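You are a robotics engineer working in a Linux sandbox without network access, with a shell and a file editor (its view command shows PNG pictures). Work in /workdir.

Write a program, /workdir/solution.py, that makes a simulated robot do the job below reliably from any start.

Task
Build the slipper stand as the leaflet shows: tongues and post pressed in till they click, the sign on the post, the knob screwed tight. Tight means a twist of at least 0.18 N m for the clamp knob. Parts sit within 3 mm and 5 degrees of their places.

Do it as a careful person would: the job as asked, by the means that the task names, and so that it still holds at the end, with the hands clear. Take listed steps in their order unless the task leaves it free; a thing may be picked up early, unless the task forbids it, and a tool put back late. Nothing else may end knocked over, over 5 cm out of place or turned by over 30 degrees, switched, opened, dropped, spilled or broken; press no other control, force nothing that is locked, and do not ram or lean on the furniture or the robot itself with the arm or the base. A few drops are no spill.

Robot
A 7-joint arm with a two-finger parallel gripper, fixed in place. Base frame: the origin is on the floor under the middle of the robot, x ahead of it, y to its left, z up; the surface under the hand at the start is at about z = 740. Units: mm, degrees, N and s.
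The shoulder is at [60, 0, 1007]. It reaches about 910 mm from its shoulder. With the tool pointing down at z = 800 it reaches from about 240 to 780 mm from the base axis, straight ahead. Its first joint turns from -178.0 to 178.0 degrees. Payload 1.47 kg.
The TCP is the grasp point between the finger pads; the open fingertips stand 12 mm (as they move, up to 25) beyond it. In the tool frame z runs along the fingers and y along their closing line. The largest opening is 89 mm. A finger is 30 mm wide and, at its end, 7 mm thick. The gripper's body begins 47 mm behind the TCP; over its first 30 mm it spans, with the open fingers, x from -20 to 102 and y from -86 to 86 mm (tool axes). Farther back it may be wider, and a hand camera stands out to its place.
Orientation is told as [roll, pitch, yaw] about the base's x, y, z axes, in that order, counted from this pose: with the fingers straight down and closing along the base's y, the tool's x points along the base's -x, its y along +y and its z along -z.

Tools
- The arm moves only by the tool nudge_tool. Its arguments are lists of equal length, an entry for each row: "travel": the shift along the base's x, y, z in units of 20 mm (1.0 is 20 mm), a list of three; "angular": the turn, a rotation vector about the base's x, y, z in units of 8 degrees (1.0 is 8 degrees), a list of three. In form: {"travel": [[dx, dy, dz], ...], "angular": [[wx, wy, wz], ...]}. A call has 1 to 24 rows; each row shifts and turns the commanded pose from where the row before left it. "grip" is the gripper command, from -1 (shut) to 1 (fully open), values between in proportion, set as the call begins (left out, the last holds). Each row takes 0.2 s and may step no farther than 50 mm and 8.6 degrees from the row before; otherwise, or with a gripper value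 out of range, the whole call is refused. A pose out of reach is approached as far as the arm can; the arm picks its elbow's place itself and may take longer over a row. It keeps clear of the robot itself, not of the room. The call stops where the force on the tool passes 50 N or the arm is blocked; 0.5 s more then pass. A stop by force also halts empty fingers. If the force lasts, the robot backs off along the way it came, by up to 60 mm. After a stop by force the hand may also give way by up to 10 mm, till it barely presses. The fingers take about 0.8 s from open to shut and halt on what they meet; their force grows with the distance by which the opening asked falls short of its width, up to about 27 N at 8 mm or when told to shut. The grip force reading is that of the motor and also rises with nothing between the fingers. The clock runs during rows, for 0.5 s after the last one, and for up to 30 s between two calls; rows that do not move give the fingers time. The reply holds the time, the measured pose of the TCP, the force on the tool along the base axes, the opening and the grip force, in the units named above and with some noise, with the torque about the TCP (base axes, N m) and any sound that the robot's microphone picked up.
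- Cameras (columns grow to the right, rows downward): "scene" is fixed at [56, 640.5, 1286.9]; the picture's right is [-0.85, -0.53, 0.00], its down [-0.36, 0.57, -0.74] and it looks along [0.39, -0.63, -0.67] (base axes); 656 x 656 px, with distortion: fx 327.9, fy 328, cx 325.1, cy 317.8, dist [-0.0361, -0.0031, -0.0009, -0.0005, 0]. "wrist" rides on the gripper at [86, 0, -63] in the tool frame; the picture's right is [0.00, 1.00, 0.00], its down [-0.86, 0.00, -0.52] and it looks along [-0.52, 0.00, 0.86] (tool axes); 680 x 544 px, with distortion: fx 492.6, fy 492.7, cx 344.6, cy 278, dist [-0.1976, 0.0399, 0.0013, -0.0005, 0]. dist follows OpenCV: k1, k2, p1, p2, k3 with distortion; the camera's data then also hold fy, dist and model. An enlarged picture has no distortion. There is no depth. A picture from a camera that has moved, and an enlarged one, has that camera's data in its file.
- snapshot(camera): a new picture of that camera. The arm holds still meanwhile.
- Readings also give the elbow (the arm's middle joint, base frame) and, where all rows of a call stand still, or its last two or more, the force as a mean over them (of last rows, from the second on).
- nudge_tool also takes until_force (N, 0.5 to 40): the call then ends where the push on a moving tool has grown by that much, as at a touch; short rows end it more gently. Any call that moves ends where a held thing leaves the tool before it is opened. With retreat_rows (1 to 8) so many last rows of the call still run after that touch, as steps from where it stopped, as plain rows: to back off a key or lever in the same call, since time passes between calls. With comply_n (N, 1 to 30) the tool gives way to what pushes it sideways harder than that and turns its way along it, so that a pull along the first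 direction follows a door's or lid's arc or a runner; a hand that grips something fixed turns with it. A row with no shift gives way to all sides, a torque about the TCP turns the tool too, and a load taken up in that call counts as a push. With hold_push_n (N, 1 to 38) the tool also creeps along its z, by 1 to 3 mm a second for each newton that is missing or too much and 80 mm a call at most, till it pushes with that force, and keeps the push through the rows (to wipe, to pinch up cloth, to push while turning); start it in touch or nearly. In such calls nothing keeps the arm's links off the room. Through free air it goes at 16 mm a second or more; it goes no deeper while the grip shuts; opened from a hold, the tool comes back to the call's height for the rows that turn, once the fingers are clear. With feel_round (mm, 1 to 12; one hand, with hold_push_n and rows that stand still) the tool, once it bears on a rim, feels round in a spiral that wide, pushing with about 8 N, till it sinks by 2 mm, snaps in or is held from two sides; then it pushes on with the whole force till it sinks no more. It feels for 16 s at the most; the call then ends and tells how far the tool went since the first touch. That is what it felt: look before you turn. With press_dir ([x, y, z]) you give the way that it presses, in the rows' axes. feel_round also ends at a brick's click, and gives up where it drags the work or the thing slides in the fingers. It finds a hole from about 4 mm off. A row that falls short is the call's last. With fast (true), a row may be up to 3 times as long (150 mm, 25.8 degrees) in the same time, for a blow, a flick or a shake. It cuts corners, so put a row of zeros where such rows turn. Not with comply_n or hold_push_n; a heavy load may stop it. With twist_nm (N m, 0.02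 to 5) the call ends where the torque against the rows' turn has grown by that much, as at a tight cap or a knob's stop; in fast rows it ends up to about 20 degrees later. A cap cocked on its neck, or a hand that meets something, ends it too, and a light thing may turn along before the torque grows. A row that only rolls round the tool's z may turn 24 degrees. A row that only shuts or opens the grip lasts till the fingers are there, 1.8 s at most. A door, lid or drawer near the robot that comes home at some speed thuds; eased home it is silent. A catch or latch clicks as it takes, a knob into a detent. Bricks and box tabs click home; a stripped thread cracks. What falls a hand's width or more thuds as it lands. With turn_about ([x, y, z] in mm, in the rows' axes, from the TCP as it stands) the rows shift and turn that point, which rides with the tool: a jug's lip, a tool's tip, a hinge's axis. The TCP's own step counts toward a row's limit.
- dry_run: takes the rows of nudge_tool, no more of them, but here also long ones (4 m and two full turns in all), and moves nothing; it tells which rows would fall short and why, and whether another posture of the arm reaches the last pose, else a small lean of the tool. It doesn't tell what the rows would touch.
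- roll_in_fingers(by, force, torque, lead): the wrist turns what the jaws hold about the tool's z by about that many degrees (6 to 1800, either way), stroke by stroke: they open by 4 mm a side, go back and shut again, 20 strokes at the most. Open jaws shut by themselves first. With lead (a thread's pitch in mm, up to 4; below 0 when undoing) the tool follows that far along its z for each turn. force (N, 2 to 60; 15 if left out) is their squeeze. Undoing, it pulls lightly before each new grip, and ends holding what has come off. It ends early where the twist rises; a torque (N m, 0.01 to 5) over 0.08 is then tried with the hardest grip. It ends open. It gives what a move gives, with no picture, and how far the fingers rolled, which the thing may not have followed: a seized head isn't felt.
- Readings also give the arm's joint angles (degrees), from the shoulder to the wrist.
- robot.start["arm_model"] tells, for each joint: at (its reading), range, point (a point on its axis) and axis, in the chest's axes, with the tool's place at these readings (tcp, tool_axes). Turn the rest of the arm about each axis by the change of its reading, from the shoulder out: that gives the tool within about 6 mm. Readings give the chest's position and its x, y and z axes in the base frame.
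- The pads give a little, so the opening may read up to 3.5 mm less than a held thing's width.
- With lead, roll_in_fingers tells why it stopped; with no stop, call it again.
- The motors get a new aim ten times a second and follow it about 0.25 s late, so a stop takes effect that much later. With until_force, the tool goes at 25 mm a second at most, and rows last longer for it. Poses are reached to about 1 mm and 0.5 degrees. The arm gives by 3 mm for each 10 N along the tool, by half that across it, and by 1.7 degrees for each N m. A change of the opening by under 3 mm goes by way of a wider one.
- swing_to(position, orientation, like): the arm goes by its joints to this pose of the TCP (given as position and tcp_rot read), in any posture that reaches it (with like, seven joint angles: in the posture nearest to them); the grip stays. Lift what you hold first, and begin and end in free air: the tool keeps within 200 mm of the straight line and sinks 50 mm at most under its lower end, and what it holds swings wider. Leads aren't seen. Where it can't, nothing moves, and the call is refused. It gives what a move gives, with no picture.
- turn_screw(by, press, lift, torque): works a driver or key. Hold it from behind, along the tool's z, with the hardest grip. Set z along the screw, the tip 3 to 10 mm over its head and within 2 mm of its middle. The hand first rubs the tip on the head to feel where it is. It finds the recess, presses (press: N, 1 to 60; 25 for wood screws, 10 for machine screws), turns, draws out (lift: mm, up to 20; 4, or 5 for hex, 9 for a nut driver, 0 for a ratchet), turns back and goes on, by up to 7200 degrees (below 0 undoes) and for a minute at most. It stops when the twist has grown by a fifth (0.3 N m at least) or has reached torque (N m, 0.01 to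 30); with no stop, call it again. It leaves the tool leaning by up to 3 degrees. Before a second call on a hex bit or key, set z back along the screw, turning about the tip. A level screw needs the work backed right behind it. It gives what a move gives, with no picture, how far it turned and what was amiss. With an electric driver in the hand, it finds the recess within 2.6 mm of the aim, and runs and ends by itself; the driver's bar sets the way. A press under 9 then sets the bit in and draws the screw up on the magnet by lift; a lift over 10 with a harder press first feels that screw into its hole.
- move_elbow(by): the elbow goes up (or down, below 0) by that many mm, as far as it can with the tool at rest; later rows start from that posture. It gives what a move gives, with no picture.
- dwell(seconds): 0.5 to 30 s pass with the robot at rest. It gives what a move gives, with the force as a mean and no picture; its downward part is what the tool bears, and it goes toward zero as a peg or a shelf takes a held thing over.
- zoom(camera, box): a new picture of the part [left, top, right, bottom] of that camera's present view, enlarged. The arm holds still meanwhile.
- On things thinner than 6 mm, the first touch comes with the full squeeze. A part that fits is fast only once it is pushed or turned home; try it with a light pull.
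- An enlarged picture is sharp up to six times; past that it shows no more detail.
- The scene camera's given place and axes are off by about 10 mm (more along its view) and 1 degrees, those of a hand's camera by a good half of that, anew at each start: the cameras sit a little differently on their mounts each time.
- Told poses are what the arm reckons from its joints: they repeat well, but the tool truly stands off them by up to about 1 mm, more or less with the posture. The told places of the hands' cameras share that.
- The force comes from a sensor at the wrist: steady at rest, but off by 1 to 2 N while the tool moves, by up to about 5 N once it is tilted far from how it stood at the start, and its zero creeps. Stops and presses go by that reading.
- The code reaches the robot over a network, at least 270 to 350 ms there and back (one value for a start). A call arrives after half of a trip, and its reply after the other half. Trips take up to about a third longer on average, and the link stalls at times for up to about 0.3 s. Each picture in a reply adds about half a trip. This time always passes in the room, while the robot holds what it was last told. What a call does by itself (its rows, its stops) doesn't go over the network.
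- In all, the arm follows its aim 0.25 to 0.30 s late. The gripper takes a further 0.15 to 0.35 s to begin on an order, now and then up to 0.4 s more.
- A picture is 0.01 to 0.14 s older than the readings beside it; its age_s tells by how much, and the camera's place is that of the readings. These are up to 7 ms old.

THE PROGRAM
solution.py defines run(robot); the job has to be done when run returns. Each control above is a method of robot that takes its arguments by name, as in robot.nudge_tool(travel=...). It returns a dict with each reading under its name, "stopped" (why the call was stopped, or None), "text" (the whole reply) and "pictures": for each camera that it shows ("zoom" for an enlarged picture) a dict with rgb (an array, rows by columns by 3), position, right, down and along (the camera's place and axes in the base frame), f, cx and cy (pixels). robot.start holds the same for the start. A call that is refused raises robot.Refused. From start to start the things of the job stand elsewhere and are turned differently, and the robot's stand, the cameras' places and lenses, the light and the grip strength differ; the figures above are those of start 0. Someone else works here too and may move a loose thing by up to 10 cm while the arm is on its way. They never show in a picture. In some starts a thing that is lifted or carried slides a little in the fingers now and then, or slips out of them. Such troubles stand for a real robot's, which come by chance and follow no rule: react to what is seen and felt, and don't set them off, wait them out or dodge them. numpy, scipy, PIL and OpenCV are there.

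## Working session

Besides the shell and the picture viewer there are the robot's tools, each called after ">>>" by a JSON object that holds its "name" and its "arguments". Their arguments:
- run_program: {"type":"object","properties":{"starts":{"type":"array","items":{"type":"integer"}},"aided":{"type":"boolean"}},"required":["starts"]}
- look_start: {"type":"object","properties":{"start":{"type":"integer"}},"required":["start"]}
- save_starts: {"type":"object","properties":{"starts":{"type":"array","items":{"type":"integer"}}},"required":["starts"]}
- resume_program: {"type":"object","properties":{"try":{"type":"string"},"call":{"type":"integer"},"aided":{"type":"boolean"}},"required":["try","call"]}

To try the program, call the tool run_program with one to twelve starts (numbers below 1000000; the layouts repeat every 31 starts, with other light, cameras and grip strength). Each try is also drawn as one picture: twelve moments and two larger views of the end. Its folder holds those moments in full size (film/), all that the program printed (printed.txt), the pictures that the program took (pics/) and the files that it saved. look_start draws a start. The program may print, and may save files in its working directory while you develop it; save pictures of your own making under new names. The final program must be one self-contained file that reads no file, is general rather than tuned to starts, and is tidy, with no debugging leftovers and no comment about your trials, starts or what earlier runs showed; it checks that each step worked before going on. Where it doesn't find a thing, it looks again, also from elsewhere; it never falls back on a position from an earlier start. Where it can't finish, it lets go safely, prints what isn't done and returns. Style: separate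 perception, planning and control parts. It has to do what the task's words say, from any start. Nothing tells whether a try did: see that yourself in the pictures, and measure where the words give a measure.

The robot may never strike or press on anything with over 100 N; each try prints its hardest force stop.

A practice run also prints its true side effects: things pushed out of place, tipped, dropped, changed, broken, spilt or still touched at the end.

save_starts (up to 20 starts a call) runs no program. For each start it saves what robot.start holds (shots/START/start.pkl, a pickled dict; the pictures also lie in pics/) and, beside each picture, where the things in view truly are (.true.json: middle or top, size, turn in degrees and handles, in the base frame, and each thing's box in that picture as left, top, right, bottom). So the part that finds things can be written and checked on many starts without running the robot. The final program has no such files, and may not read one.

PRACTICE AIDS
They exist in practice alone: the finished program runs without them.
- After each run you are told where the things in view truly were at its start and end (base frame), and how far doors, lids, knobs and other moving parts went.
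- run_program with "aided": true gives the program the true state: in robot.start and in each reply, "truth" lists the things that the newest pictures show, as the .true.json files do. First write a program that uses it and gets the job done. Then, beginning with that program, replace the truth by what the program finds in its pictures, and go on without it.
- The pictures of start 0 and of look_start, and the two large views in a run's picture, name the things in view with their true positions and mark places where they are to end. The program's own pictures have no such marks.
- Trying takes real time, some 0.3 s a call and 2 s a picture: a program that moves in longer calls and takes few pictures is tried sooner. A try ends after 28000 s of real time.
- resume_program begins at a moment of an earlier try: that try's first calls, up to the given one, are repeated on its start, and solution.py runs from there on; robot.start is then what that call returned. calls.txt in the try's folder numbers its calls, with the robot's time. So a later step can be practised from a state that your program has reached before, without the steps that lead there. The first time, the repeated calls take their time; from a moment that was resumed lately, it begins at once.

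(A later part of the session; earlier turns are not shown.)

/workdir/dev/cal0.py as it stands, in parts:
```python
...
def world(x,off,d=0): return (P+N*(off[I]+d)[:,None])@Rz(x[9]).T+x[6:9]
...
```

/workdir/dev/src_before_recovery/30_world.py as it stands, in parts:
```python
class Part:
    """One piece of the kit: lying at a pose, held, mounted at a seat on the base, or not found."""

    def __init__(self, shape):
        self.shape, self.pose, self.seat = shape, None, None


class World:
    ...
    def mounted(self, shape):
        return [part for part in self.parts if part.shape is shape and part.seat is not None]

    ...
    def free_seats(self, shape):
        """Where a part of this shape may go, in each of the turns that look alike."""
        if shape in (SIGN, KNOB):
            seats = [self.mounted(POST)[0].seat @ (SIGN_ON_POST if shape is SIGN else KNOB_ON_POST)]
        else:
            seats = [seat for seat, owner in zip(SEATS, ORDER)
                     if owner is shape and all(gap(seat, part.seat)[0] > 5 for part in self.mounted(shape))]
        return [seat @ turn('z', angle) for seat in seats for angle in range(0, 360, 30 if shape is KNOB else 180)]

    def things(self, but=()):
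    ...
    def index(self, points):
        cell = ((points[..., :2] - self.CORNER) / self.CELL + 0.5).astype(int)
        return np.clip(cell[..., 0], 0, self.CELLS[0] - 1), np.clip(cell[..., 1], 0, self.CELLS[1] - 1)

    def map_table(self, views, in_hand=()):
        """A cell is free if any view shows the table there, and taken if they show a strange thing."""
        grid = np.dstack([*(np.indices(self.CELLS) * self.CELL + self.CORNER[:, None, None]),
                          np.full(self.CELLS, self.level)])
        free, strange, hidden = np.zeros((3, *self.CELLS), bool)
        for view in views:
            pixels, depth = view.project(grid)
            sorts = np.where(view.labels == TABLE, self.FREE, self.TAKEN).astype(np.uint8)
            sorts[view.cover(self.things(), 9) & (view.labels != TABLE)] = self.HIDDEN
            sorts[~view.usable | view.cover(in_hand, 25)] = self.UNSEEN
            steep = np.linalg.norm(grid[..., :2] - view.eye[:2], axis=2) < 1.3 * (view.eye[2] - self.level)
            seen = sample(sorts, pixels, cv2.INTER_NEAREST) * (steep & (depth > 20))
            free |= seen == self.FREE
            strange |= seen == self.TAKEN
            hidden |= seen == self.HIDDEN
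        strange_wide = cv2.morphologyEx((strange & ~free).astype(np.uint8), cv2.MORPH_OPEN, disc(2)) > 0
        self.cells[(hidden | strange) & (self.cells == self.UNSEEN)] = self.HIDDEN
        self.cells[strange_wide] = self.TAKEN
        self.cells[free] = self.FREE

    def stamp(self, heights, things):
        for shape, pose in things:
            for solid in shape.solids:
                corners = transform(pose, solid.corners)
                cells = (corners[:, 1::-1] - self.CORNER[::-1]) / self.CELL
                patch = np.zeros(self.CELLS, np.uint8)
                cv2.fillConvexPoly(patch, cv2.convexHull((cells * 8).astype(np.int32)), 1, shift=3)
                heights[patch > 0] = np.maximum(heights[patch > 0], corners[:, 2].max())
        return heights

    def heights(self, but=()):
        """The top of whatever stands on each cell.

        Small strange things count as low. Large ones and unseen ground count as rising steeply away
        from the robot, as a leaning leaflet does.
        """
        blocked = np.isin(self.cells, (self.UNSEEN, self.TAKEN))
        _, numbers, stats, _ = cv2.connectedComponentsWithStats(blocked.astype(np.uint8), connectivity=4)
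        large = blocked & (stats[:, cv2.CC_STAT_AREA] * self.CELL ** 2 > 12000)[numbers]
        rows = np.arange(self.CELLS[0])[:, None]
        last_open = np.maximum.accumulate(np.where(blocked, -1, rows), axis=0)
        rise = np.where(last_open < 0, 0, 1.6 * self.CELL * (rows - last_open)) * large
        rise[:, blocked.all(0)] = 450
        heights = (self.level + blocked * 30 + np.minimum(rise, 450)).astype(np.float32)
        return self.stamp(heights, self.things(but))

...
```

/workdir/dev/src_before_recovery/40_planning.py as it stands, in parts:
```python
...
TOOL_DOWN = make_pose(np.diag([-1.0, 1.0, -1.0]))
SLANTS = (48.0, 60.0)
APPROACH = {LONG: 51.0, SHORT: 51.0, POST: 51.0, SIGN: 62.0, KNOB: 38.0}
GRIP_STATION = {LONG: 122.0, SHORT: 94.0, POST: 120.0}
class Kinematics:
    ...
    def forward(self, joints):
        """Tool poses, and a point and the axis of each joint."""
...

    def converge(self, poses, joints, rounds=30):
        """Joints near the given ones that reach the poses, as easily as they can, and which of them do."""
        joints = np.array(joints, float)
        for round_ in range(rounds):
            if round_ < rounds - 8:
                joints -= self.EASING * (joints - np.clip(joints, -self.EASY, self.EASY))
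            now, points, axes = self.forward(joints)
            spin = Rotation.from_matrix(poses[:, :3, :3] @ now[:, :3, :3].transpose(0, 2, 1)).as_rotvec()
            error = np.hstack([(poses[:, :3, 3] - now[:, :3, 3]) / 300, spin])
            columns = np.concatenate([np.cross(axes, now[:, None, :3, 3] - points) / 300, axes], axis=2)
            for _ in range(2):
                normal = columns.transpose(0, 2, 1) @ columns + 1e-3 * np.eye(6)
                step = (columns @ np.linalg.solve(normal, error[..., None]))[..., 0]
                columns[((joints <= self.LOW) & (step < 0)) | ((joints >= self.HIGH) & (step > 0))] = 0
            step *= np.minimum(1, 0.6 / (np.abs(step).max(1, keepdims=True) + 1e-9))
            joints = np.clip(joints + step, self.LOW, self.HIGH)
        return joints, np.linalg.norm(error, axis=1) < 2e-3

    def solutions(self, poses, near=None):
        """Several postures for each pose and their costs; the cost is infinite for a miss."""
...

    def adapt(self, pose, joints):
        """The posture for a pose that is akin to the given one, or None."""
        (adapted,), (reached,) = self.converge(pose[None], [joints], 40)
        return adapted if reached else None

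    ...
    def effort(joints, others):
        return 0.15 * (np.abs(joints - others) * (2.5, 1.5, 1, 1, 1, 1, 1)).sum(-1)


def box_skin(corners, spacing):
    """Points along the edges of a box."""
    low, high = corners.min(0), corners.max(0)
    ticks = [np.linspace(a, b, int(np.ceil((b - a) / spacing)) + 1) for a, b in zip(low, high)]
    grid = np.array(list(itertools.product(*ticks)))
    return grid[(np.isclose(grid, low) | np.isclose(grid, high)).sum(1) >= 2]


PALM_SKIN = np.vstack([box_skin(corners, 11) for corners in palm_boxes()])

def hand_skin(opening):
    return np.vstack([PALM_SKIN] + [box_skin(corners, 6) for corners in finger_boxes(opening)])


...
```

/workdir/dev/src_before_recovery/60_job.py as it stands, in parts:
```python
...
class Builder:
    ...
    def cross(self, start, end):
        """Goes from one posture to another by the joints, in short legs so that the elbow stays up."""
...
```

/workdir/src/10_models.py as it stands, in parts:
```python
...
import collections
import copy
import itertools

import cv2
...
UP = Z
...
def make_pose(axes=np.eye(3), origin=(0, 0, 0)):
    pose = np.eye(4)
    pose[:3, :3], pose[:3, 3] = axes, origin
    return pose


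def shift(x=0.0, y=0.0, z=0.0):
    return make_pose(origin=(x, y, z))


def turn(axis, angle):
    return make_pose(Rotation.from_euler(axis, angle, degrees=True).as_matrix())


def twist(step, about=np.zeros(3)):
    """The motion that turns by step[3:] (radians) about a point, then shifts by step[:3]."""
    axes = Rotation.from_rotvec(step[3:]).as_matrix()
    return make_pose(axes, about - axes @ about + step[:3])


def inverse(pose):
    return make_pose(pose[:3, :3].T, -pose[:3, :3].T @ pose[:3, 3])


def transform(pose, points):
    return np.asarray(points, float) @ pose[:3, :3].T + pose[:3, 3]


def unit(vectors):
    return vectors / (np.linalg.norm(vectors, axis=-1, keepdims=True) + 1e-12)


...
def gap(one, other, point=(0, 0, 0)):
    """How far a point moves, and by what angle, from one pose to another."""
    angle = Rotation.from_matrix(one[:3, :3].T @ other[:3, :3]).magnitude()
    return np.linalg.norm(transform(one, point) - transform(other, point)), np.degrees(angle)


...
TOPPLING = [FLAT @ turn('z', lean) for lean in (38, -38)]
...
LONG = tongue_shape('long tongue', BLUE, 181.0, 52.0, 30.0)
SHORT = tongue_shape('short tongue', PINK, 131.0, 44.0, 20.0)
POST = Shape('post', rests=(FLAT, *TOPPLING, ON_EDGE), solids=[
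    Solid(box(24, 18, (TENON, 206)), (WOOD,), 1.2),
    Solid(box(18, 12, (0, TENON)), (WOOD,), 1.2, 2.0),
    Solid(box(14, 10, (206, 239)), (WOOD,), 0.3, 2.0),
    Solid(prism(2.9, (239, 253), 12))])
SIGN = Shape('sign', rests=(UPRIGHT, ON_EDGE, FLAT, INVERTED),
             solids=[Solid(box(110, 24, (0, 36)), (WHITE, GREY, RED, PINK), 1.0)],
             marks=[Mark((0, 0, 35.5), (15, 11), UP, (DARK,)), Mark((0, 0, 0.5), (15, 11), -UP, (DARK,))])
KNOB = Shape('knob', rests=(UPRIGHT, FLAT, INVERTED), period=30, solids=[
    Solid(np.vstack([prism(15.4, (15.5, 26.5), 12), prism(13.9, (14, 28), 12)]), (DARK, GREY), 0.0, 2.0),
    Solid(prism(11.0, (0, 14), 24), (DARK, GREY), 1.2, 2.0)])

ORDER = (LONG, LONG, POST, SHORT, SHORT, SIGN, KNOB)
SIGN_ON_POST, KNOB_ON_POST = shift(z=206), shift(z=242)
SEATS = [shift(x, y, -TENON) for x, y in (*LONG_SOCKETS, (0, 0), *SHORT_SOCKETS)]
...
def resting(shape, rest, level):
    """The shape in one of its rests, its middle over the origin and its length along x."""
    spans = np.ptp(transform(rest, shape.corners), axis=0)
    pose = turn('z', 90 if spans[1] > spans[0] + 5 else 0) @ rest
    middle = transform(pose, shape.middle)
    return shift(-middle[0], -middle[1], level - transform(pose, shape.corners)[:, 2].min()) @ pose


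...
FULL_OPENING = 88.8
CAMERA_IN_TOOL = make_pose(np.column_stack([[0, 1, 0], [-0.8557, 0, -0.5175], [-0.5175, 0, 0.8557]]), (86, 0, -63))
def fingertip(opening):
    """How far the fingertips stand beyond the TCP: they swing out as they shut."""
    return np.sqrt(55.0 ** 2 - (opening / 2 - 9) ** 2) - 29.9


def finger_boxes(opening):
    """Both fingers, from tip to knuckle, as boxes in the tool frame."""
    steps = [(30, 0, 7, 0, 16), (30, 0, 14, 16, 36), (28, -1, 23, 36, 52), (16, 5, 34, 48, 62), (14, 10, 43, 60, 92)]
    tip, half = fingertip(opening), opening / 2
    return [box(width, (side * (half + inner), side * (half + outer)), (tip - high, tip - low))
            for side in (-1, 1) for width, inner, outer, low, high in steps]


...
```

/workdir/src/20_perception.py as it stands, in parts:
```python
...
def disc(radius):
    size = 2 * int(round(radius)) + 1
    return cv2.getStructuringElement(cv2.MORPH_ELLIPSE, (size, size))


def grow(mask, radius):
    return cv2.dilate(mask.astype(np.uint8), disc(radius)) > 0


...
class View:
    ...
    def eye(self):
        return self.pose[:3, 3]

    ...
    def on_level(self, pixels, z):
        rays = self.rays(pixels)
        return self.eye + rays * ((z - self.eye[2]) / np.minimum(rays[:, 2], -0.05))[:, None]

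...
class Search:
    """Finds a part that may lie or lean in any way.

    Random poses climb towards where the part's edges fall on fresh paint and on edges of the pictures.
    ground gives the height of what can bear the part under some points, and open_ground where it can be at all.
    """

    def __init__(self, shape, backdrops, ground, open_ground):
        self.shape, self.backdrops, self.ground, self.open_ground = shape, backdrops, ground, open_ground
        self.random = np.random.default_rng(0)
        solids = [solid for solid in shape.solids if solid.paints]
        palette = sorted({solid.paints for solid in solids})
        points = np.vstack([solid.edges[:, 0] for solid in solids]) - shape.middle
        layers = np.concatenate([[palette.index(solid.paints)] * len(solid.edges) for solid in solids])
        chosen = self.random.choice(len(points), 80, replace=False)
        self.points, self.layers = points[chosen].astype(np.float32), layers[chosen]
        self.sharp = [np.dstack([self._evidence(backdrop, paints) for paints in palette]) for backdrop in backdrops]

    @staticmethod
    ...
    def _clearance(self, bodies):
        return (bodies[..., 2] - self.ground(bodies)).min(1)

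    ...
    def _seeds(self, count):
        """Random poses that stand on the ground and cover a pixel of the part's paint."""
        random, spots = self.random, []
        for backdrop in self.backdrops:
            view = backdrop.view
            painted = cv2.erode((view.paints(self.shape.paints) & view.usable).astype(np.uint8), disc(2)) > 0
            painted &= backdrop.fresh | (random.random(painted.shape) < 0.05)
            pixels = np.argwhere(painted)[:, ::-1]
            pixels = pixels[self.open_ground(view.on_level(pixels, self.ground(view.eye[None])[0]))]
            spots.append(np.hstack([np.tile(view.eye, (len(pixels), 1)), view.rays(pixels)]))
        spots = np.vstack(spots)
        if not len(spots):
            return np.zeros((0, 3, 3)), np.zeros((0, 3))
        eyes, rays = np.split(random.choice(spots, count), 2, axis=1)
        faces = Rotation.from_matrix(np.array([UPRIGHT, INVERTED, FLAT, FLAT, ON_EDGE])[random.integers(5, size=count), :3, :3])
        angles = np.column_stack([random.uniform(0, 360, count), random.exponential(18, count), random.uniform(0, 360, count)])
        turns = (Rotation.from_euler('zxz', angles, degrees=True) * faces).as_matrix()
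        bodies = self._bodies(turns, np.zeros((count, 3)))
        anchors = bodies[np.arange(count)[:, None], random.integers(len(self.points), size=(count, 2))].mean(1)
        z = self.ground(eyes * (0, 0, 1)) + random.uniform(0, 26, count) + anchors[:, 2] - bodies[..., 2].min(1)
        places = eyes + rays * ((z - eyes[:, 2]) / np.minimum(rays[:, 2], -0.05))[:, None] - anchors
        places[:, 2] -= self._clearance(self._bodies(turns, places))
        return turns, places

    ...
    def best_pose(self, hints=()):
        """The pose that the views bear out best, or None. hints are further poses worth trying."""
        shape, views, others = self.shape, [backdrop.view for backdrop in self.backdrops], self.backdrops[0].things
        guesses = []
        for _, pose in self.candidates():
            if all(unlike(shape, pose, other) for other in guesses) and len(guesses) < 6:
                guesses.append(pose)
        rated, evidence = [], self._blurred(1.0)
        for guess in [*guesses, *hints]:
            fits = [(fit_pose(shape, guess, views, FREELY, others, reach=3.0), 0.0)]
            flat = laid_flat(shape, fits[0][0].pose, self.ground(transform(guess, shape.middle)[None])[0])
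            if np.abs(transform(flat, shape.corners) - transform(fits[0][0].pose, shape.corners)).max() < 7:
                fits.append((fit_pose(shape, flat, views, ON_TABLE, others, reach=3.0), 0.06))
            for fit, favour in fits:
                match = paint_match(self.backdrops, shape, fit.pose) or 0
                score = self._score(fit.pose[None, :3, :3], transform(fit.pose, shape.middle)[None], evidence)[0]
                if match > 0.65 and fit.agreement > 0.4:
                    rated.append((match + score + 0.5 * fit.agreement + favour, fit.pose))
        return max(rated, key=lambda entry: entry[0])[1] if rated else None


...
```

```bash
cd /workdir; python3 - <<'E'
p='src/20_perception.py'; s=open(p).read()
s=s.replace('''    Random poses climb towards where the part's edges fall on fresh paint and on edges of the pictures.
    ground gives the height of what can bear the part under some points, and open_ground where it can be at all.
    """

    def __init__(self, shape, backdrops, ground, open_ground):
        self.shape, self.backdrops, self.ground, self.open_ground = shape, backdrops, ground, open_ground
        self.random = np.random.default_rng(0)
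''','''    Random poses climb towards where the part's edges fall on fresh paint and on edges of the pictures,
    and where something bears it.
    """

    def __init__(self, shape, backdrops, world):
        self.shape, self.backdrops, self.world = shape, backdrops, world
        self.ground, self.random = world.ground(), np.random.default_rng(0)
''')
s=s.replace("return (bodies[..., 2] - self.ground(bodies)).min(1)","return (bodies[..., 2] - self.ground[self.world.index(bodies)]).min(1)")
s=s.replace('''        random, spots = self.random, []
''','''        random, world, spots = self.random, self.world, []
        on_table = grow(np.isin(world.cells, (world.FREE, world.HIDDEN)), 15)
''')
s=s.replace("pixels = pixels[self.open_ground(view.on_level(pixels, self.ground(view.eye[None])[0]))]","pixels = pixels[on_table[world.index(view.on_level(pixels, world.level))]]")
s=s.replace("z = self.ground(eyes * (0, 0, 1)) + random","z = world.level + random")
s=s.replace("self.ground(transform(guess, shape.middle)[None])[0])","self.ground[self.world.index(transform(guess, shape.middle))])")
open(p,'w').write(s)

p='src/30_world.py'; s=open(p).read()
s=s.replace('''    """One piece of the kit: lying at a pose, held, mounted at a seat on the base, or not found."""

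    def __init__(self, shape):
        self.shape, self.pose, self.seat = shape, None, None
''','''    """One piece of the kit: lying at a pose, held, mounted at a seat on the base, or lost near some place."""

    def __init__(self, shape):
        self.shape, self.pose, self.seat, self.lost_near = shape, None, None, None

    def lose(self, last_pose):
        self.pose, self.seat, self.lost_near = None, None, transform(last_pose, self.shape.middle)
''')
s=s.replace('''            seats = [self.mounted(POST)[0].seat @ (SIGN_ON_POST if shape is SIGN else KNOB_ON_POST)]
''','''            seats = [post.seat @ (SIGN_ON_POST if shape is SIGN else KNOB_ON_POST) for post in self.mounted(POST)]
''')
s=s.replace('''        return [seat @ turn('z', angle) for seat in seats for angle in range(0, 360, 30 if shape is KNOB else 180)]
''','''        return [seat @ alike for seat in seats for alike in shape.alike]

    def seat_at(self, shape, pose, distance, angle):
        """The free seat that a part at this pose is so near to, or None."""
        for seat in self.free_seats(shape):
            if np.less(gap(self.base @ seat, pose), (distance, angle)).all():
                return seat
        return None
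''')
s=s.replace('''        self.cells[(hidden | strange) & (self.cells == self.UNSEEN)] = self.HIDDEN
''','''        self.cells[(hidden | strange) & (self.cells == self.UNSEEN)] = self.HIDDEN
        self.cells[hidden & (self.stamp(np.zeros(self.CELLS), self.things(), margin=16) > 0)] = self.HIDDEN
''')
a=s.index('    def stamp('); b=s.index('    def heights(')
s=s[:a]+'''    def stamp(self, heights, things, margin=0):
        for shape, pose in things:
            for solid in shape.solids:
                corners = transform(pose, solid.corners)
                cells = (corners[:, 1::-1] - self.CORNER[::-1]) / self.CELL
                patch = np.zeros(self.CELLS, np.uint8)
                cv2.fillConvexPoly(patch, cv2.convexHull((cells * 8).astype(np.int32)), 1, shift=3)
                patch = grow(patch, margin / self.CELL)
                heights[patch] = np.maximum(heights[patch], corners[:, 2].max())
        return heights

    def ground(self):
        """The top of what a fallen part can lie on: the table, the base and the other loose parts."""
        things = self.things(but=[part for part in self.parts if part.seat is not None])
        return cv2.erode(self.stamp(np.full(self.CELLS, self.level, np.float32), things), disc(1))

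'''+s[b:]
open(p,'w').write(s)

p='src/40_planning.py'; s=open(p).read()
s=s.replace('''    def converge(self, poses, joints, rounds=30):
        """Joints near the given ones that reach the poses, as easily as they can, and which of them do."""
        joints = np.array(joints, float)
        for round_ in range(rounds):
            if round_ < rounds - 8:
''','''    def converge(self, poses, joints, rounds=30, ease=True):
        """Joints near the given ones that reach the poses, and which of them do; ease draws them off their limits."""
        joints = np.array(joints, float)
        for round_ in range(rounds):
            if ease and round_ < rounds - 8:
''')
s=s.replace('''    def adapt(self, pose, joints):
        """The posture for a pose that is akin to the given one, or None."""
        (adapted,), (reached,) = self.converge(pose[None], [joints], 40)
''','''    def adapt(self, pose, joints, ease=True):
        """The posture for a pose that is akin to the given one, or None."""
        (adapted,), (reached,) = self.converge(pose[None], [joints], 40, ease)
''')
a=s.index('def hand_skin(')
s=s[:a]+'''@functools.cache
def finger_skin(opening):
    return np.vstack([box_skin(corners, 6) for corners in finger_boxes(opening)])


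def hand_skin(*openings):
    """Points on the hand, with the fingers at each of these openings."""
    return np.vstack([PALM_SKIN] + [finger_skin(round(min(opening, FULL_OPENING))) for opening in openings])


def way_out(tool):
    """The most upward direction in which the fingers slide off what is between them."""
    return unit(UP - tool[:3, 1] * tool[2, 1])


class Obstacles:
    """The height map grown by margins, for checking the hand and the arm against it."""

    BALL = np.vstack([[0, 0, -1], *[[r * np.cos(a), r * np.sin(a), -np.sqrt(1 - r * r)]
                                    for r in (0.7, 1.0) for a in np.arange(8) * np.pi / 4]])

    def __init__(self, world, heights, sideways, above, slack=0.0):
        self.world, self.robot_radius = world, 150 - 3 * slack
        self.near = cv2.dilate(heights, disc(sideways / world.CELL)) + above
        self.far = cv2.dilate(heights, disc((16 - slack) / world.CELL)) + 10 - slack

    def hand_depths(self, poses, skin):
        """How deep each point of the hand is in something, at each pose."""
        points = skin @ poses[:, :3, :3].transpose(0, 2, 1) + poses[:, None, :3, 3]
        in_robot = self.robot_radius - np.hypot(points[..., 0] - 60, points[..., 1])
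        return np.maximum(self.near[self.world.index(points)] - points[..., 2], in_robot)

    def arm_depths(self, poses, points):
        flange = poses[:, :3, 3] - poses[:, :3, 2] * 170
        wrist = poses[:, :3, 3] - poses[:, :3, 2] * 250
        forearm = [points[:, 4] + (points[:, 3] - points[:, 4]) * k for k in (0, 0.2, 0.4, 0.6, 0.8)]
        balls = [(flange, 48), ((flange + wrist) / 2, 48), (wrist, 55)] + [(centre, 75) for centre in forearm]
        skin = np.concatenate([centre[:, None] + radius * self.BALL for centre, radius in balls], axis=1)
        return self.far[self.world.index(skin)] - skin[..., 2]

    def hand_clear(self, poses, skin):
        return (self.hand_depths(poses, skin) < 0).all(1)

    def arm_clear(self, poses, points):
        return (self.arm_depths(poses, points) < 0).all(1)


class Grip:
    """Where the tool sits on a part, and how wide the part is there.

    onset turns the part into the pose that it has once the fingers are shut: it may come to lie square to
    the pads, and it may count as one of the turns that look alike.
    """

    def __init__(self, pose, width, cost, onset):
        self.pose, self.width, self.cost, self.onset = pose, width, cost, onset
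        self.opening, self.joints = width + 20, None

    def on(self, part_pose):
        return part_pose @ self.onset @ self.pose


def make_grip(shape, alike, down, across, tilt, station, depth, cost=0.0, lean=0.0):
    """A grip from above, in the part's axes, or None if the hand doesn't fit there.

    The fingers close along across and are tilted about it; their lowest edge is at station along the
    part and at depth under its top. With a lean, the hand rolls about the part's length.
    """
    along = np.cross(across, down)
    z = down * np.cos(np.radians(tilt)) + along * np.sin(np.radians(tilt))
    axes = np.column_stack([np.cross(across, z), across, z])
    lowest = across * (shape.middle @ across) + along * station + down * ((shape.corners @ down).min() + depth)
    tips = lowest + 15 * axes[:, 0] * np.sign(tilt)
    skin = (shape.skin - tips) @ axes
    between = skin[(np.abs(skin[:, 0]) < 15.5) & (skin[:, 2] < 0), 1]
    if len(between) < 4 or np.ptp(between) < 9:
        return None
    pose = make_pose(axes, tips - fingertip(np.ptp(between)) * z)
    if (np.abs(transform(pose, PALM_SKIN) - shape.middle) < shape.size / 2 + 3).all(1).any():
        return None
    return Grip(pose, np.ptp(between), cost, alike @ twist(np.r_[0, 0, 0, along * np.radians(lean)], shape.middle))


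def mounting_grips(shape):
    """The grips in which a part can be mounted.

    Tongues and post are held aslant, so that the hand is aslant too once they stand upright and the
    camera looks at their tenon. Sign and knob are held straight from above.
    """
    if shape not in PLUGS:
        return [make_grip(shape, alike, -Z, Y, 0, 0, 22 if shape is SIGN else 18) for alike in shape.alike]
    depth = min(shape.size[1] - 1.0, 16.0)
    return [make_grip(shape, alike, Y, -X, slant, -GRIP_STATION[shape], depth, (slant - SLANTS[0]) / 10)
            for slant in SLANTS for alike in shape.alike]


def carrying_grips(shape, pose):
    """Grips for moving a part from where it lies or leans to a better place."""
    sides = [X] if shape is KNOB else [axis for axis in (X, Y, Z) if shape.size @ axis < 60]
    best = Z * GRIP_STATION[shape] if shape in PLUGS else shape.middle
    grips = []
    for alike, side, down in itertools.product(shape.alike, sides, (X, Y, Z, -X, -Y, -Z)):
        uprightness = -(pose @ alike)[2, :3] @ down
        if side @ down or uprightness < 0.5:
            continue
        height = abs(shape.size @ down)
        depths = [(min(height - 1, 22), 0.0), (min(height / 2 + 1, 11), 1.5)]
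        for across in (side, -side):
            along = np.cross(across, down)
            length = abs(shape.size @ along)
            stride = min(25.0, length / 5)
            offsets = [k * stride for k in range(-5, 6) if abs((best - shape.middle) @ along + k * stride) < length / 2 - 3]
            leans = (0, -8, 8, -16, 16) if shape is POST else (0, -16, 16) if shape in PLUGS else (0,)
            for tilt, offset, (depth, shallow), lean in itertools.product(TILTS, offsets, depths, leans):
                cost = abs(offset) / stride / 2 + (tilt / 40) ** 2 + shallow + abs(lean) / 6 + 4 * (1 - uprightness)
                if not (lean and (shallow or abs(tilt) > 30)):
                    grips.append(make_grip(shape, alike, down, across, tilt, best @ along + offset, depth - 0.3 * abs(lean), cost, lean))
    return [grip for grip in grips if grip]


def release_height(shape, rest, in_hand, width):
    """How far over the table a part must be let go, so that the opening hand stays clear; infinite if too far."""
    tool = resting(shape, rest, 0.0) @ inverse(in_hand)
    height = max(0.0, 0.3 - transform(tool, hand_skin(width, width + RELEASE))[:, 2].min())
    toppling = any(rest is other for other in TOPPLING)
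    return height if tool[2, 2] < -0.45 and height < (12 if toppling else 4) else np.inf


# A part is taken with a grip; to be regripped it is laid at spot, with the arm at joints.
Move = collections.namedtuple('Move', 'part grip spot joints cost')


class Planner:
    """Chooses postures, grips, spots and paths that keep clear of all that is known."""

    def __init__(self, kinematics, world):
        self.kinematics, self.world = kinematics, world
        self.shunned = []

    def obstacles(self, but=(), sideways=2.0, above=0.2):
        return Obstacles(self.world, self.world.heights(but), sideways, above)

    def postures(self, poses, obstacles, skin, near=None, lift=0.0):
        """Joints and cost for each tool pose; infinite where it, or the pose lift above it, is barred."""
        poses = np.array(poses)
        joints, cost = np.zeros((len(poses), 7)), np.full(len(poses), np.inf)
        clear = np.flatnonzero(obstacles.hand_clear(poses, skin))
        if len(clear):
            options, costs = self.kinematics.solutions(poses[clear], near)
            row, column = np.nonzero(np.isfinite(costs))
            if len(row):
                fine = obstacles.arm_clear(poses[clear[row]], self.kinematics.forward(options[row, column])[1])
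                if lift:
                    fine &= self.kinematics.converge(shift(z=lift) @ poses[clear[row]], options[row, column], 12)[1]
                costs[row[~fine], column[~fine]] = np.inf
            joints[clear], cost[clear] = options[np.arange(len(clear)), costs.argmin(1)], costs.min(1)
        return joints, cost

    def best_seat(self, shape, in_hand, opening, near=None):
        """The free seat that suits the arm best for a part held like this: seat, joints and cost."""
        seats = self.world.free_seats(shape)
        poses = [self.world.base @ seat @ inverse(in_hand) for seat in seats]
        joints, costs = self.postures(poses, self.obstacles(), hand_skin(opening, opening + RELEASE), near, APPROACH[shape])
        return seats[costs.argmin()], joints[costs.argmin()], costs.min()

    def final_grips(self, shape):
        """The mounting grips with which a seat can be reached."""
        grips = mounting_grips(shape)
        if shape in PLUGS:
            for grip in grips:
                grip.cost += self.best_seat(shape, inverse(grip.pose), grip.width)[2]
        return [grip for grip in grips if np.isfinite(grip.cost)]

    def _clear_grips(self, part, grips, obstacles):
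        """The grips for which the hand has room, cheapest first, each opened as wide as there is room for."""
        for grip in sorted(grips, key=lambda grip: grip.cost):
            tool = grip.on(part.pose)
            way = np.array([shift(*(back * way_out(tool))) @ tool for back in (0, 20, 45)])
            for play, penalty in ((26, 0.0), (16, 0.4), (9, 1.2)) if tool[2, 2] < -0.4 else ():
                if obstacles.hand_clear(way, hand_skin(grip.width, grip.width + play)).all():
                    grip.opening = grip.width + play
                    failures = sum(np.less(gap(tool, failed), (12, 12)).all() for failed in self.shunned)
                    yield grip.cost + penalty + 3 * failures, grip
                    break

    def rank_grips(self, part, grips, near, ignoring=()):
        """The best dozen of the grips that can be taken on a part, each with its cost."""
        obstacles, ranked = self.obstacles(but=[part, *ignoring]), []
        clear = self._clear_grips(part, grips, obstacles)
        while len(ranked) < 12 and (batch := list(itertools.islice(clear, 60))):
            joints, costs = self.postures([grip.on(part.pose) for _, grip in batch], obstacles, PALM_SKIN, near, lift=45)
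            for (cost, grip), posture, strain in zip(batch, joints, costs):
                if np.isfinite(strain):
                    grip.joints = posture
                    ranked.append((cost + strain, grip))
        return sorted(ranked, key=lambda entry: entry[0])[:12]

    def spots(self, part, rest, origin, berth):
        """Poses on bare table, with costs: roomy ones near origin and the base are the cheapest."""
        room = self.world.room(but=[part])
        lying = resting(part.shape, rest, self.world.level)
        places = np.array([turn('z', azimuth) @ shift(radius) for radius in range(370, 700, 30) for azimuth in range(-56, 57, 4)])
        detour = sum(np.linalg.norm(places[:, :2, 3] - end[:2], axis=1) for end in (origin, self.world.base[:3, 3])) / 250
        spots = []
        for heading in range(0, 360, 20):
            poses = places @ turn('z', heading) @ lying
            outline = part.shape.skin @ poses[:, :3, :3].transpose(0, 2, 1) + poses[:, None, :3, 3]
            margin = room[self.world.index(outline)].min(1)
            cost = detour + np.maximum(0, berth - margin) / 25 + 2 * (np.abs(places[:, 0, 3] - 520) / 200) ** 2
            best = [i for i in np.argsort(cost) if margin[i] > 18][:22:2]
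            spots += [(poses[i], cost[i]) for i in best]
        return np.array([pose for pose, _ in spots]).reshape(-1, 4, 4), np.array([cost for _, cost in spots])

    def taking(self, part, near):
        """The next move towards mounting a part, or None."""
        finals = self.final_grips(part.shape)
        moves = [Move(part, grip, None, None, cost) for cost, grip in self.rank_grips(part, finals, near)[:1]]
        if not moves or moves[0].cost > min(grip.cost for grip in finals) + 4:
            moves.append(self.relay(part, near, finals, self.obstacles(but=[part], sideways=8.0)))
        return min(filter(None, moves), key=lambda move: move.cost, default=None)

    def clearing(self, part, near):
        """A move that takes a loose neighbour out of the way of a part, or None."""
        grips = carrying_grips(part.shape, part.pose)
        for other in self.world.parts:
            if other is not part and other.pose is not None and self.rank_grips(part, grips, near, ignoring=[other]):
                move = self.relay(other, near, self.final_grips(other.shape), self.obstacles([other], 8.0), berth=110)
                if move:
                    return move
        return None

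    def relay(self, part, near, finals, obstacles_then, berth=55):
        """A move to a spot at which one of the final grips can be taken, else to one in the next best rest, or None."""
        shape, grips = part.shape, carrying_grips(part.shape, part.pose)
        for rank, rest in enumerate(shape.rests if finals else ()):
            heights = {grip: release_height(shape, rest, inverse(grip.pose), grip.width) for grip in grips}
            picks = self.rank_grips(part, [grip for grip in grips if np.isfinite(heights[grip])], near)
            if not picks:
                continue
            poses, costs = self.spots(part, rest, transform(part.pose, shape.middle), 130 if rank else berth)
            if rank == 0 and len(poses):
                skin = hand_skin(finals[0].width, finals[0].width + 26)
                costs += np.min([grip.cost + self.postures(poses @ grip.onset @ grip.pose, obstacles_then, skin, lift=60)[1]
                                 for grip in finals[::1 + len(finals) // 6]], axis=0)
            move = self._carry(part, [(cost + heights[grip] / 4, grip, heights[grip]) for cost, grip in picks], poses, costs + 10 * rank)
            if move:
                return move
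        return None

    def _carry(self, part, picks, spots, costs):
        """The cheapest pair of a grip and a spot, as a move, or None."""
        order = [i for i in np.argsort(costs)[:60] if np.isfinite(costs[i])]
        obstacles, best = self.obstacles(but=[part], sideways=8.0), None
        for cost, grip, height in picks if order else ():
            if best is None or cost + costs[order[0]] < best.cost:
                skin = hand_skin(grip.width, grip.width + RELEASE)
                joints, placing = self.postures(shift(z=height) @ spots[order] @ grip.pose, obstacles, skin, grip.joints, lift=45)
                total = cost + costs[order] + placing
                if total.min() < (best.cost if best else np.inf):
                    best = Move(part, grip, spots[order[total.argmin()]], joints[total.argmin()], total.min())
        return best

    def drop_off(self, part, in_hand, opening, near):
        """A spot where the part can be laid down as it is held now, with the joints for it, or None."""
        obstacles, skin = self.obstacles(but=[part], sideways=8.0), hand_skin(opening, opening + RELEASE)
        for rest, alike in itertools.product(part.shape.rests, part.shape.alike):
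            height = release_height(part.shape, rest, in_hand @ inverse(alike), opening)
            if np.isfinite(height):
                poses, costs = self.spots(part, rest, self.kinematics.forward(near)[0][0, :3, 3], 80)
                joints, placing = self.postures(shift(z=height) @ poses @ alike @ inverse(in_hand), obstacles, skin, near, lift=45)
                if np.isfinite(placing).any():
                    best = (costs + placing).argmin()
                    return poses[best] @ alike, joints[best]
        return None

    def outlook(self, target, distance, near, skin, yaws=range(0, 360, 30), slants=(0, 12, 24)):
        """A tool pose from which the camera looks down at target, or None.

        A slant tips the tool towards upright; the first one is the most wanted.
        """
        options = list(itertools.product(yaws, slants))
        poses = [shift(*target) @ turn('z', yaw) @ turn('y', 31 - slant) @ TOOL_DOWN @ make_pose(CAMERA_IN_TOOL[:3, :3])
                 @ shift(y=15, z=-distance) @ inverse(CAMERA_IN_TOOL) for yaw, slant in options]
        _, cost = self.postures(poses, self.obstacles(sideways=24, above=24), skin, near)
        cost += np.abs([slant - slants[0] for _, slant in options]) / 20
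        return poses[cost.argmin()] if np.isfinite(cost.min()) else None

    def _exits(self, pose, joints, ease):
        """Ways up and away from a pose, each as a list of postures that begins with its own."""
        inward = -unit(np.r_[pose[:2, 3], 0])
        offsets = [(up, back) for up in (30, 70, 120, 180, 250, 320) for back in (0, 60, 140, -80)]
        poses = np.array([shift(*(up * UP + back * inward)) @ pose for up, back in offsets])
        solved, reached = self.kinematics.converge(poses, np.tile(joints, (len(poses), 1)), ease=ease)
        above = {up: posture for (up, back), posture, ok in zip(offsets, solved, reached) if ok and back == 0}
        exits = [[joints]]
        for (up, back), posture, ok in zip(offsets, solved, reached):
            if ok:
                exits.append([joints] + [above[h] for h in sorted(above) if h < up][:2 if back > 0 else None] + [posture])
        return exits

    def _sweep(self, postures):
        steps = [np.linspace(a, b, int(np.abs(b - a).max() / 0.02) + 2)[1:] for a, b in zip(postures, postures[1:])]
        return self.kinematics.forward(np.vstack([postures[0], *steps]))

    def _depths(self, postures, obstacles, skin):
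        poses, points, _ = self._sweep(postures)
        return np.hstack([obstacles.hand_depths(poses, skin), obstacles.arm_depths(poses, points)])

    def _crossings(self, starts, ends):
        """Routes between two sets of exits: first the direct ones, then those with the arm raised in between."""
        routes = sorted(itertools.product(starts, ends),
                        key=lambda r: sum(self.kinematics.effort(a, b) for a, b in itertools.pairwise(r[0] + r[1][::-1])))
        for start, end in routes:
            yield start, [start[-1], end[-1]], end
        random = np.random.default_rng(0)
        for _ in range(200 if routes else 0):
            start, end = routes[random.integers(len(routes))]
            vias = start[-1] + (end[-1] - start[-1]) * np.sort(random.uniform(-0.4, 1.4, (2, 7)).clip(0, 1), axis=0)
            vias[:, 1:4] = np.radians([random.uniform(-30, 15), 0, random.uniform(70, 120)])
            yield start, [start[-1], *vias, end[-1]], end

    def path(self, pose, joints, goal, skin, like=None):
        """A way from the present pose to goal that is clear of everything, or None.

        It has three stretches: tool poses that lead up, postures that lead across, and tool poses that lead down.
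        """
        heights = self.world.heights()
        tight = Obstacles(self.world, heights, 0.0, -2.0, slack=12.0)
        goal_joints = None if like is None else self.kinematics.adapt(goal, like)
        if goal_joints is None:
            (goal_joints,), (cost,) = self.postures([goal], tight, skin, joints)
            if not np.isfinite(cost):
                return None

        def leads_out(way):
            depths = self._depths(way, tight, skin)
            return (depths < np.maximum(depths[0], 0) + 1).all()

        exits = [list(filter(leads_out, ways)) for ways in (self._exits(pose, joints, False), self._exits(goal, goal_joints, True))]
        for margin, slack in ((22.0, 0.0), (8.0, 6.0)):
            wide = Obstacles(self.world, heights, margin, margin, slack)
            starts, ends = ([way for way in ways if self._depths(way[-1:], wide, skin).max() < 0] for ways in exits)
            for start, across, end in self._crossings(starts, ends):
                if self._depths(across, wide, skin).max() < 0:
                    return self._sweep(start)[0][1:], across, [*self._sweep(end[::-1])[0][1:-1], goal]
        return None
'''
s=s.replace("SLANTS = (48.0, 60.0)\n","SLANTS, TILTS, RELEASE = (48.0, 60.0), (0, -15, 15, -30, 30, -45, 45, -58, 58), 16.0\n")
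open(p,'w').write(s)
p='src/10_models.py'; s=open(p).read()
s=s.replace("import copy\n","import copy\nimport functools\n").replace("ORDER = (LONG, LONG, POST, SHORT, SHORT, SIGN, KNOB)\n","ORDER, PLUGS = (LONG, LONG, POST, SHORT, SHORT, SIGN, KNOB), (LONG, POST, SHORT)\n")
open(p,'w').write(s)
E
```

```text
(no output)
```

```bash
cd /workdir; ls; ls src dev; wc -l src/*; cat build.sh
```

```text
build.sh
dev
pics
runs
shots
solution.py
src
start0
dev:
cal0.py
cam0.py
col.py
exp_common.py
feas.py
hooks.py
kin.py
lib0.py
log.sh
log.txt
maps.py
meas.py
mount6.npy
presses.py
quiet.py
run_a.py
run_b.py
run_c.py
run_exp1.py
sign_face.py
src_before_recovery
st.py
t_base.py
t_cal.py
t_dbg.py
t_detect.py
t_plan.py
t_reach.py
t_sw.py
tile.py
v.py
viz.py
z.py

src:
10_models.py
20_perception.py
30_world.py
40_planning.py
50_control.py
60_job.py
   251 src/10_models.py
   563 src/20_perception.py
   125 src/30_world.py
   451 src/40_planning.py
   107 src/50_control.py
   484 src/60_job.py
  1981 total
#!/bin/bash
cd /workdir; python3 - "$@" <<'PY'
import glob,sys
parts=[open(f).read().strip('\n') for f in sorted(glob.glob('src/*.py'))+sys.argv[1:]]
open('solution.py','w').write('\n\n\n'.join(parts)+'\n')
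PY
```

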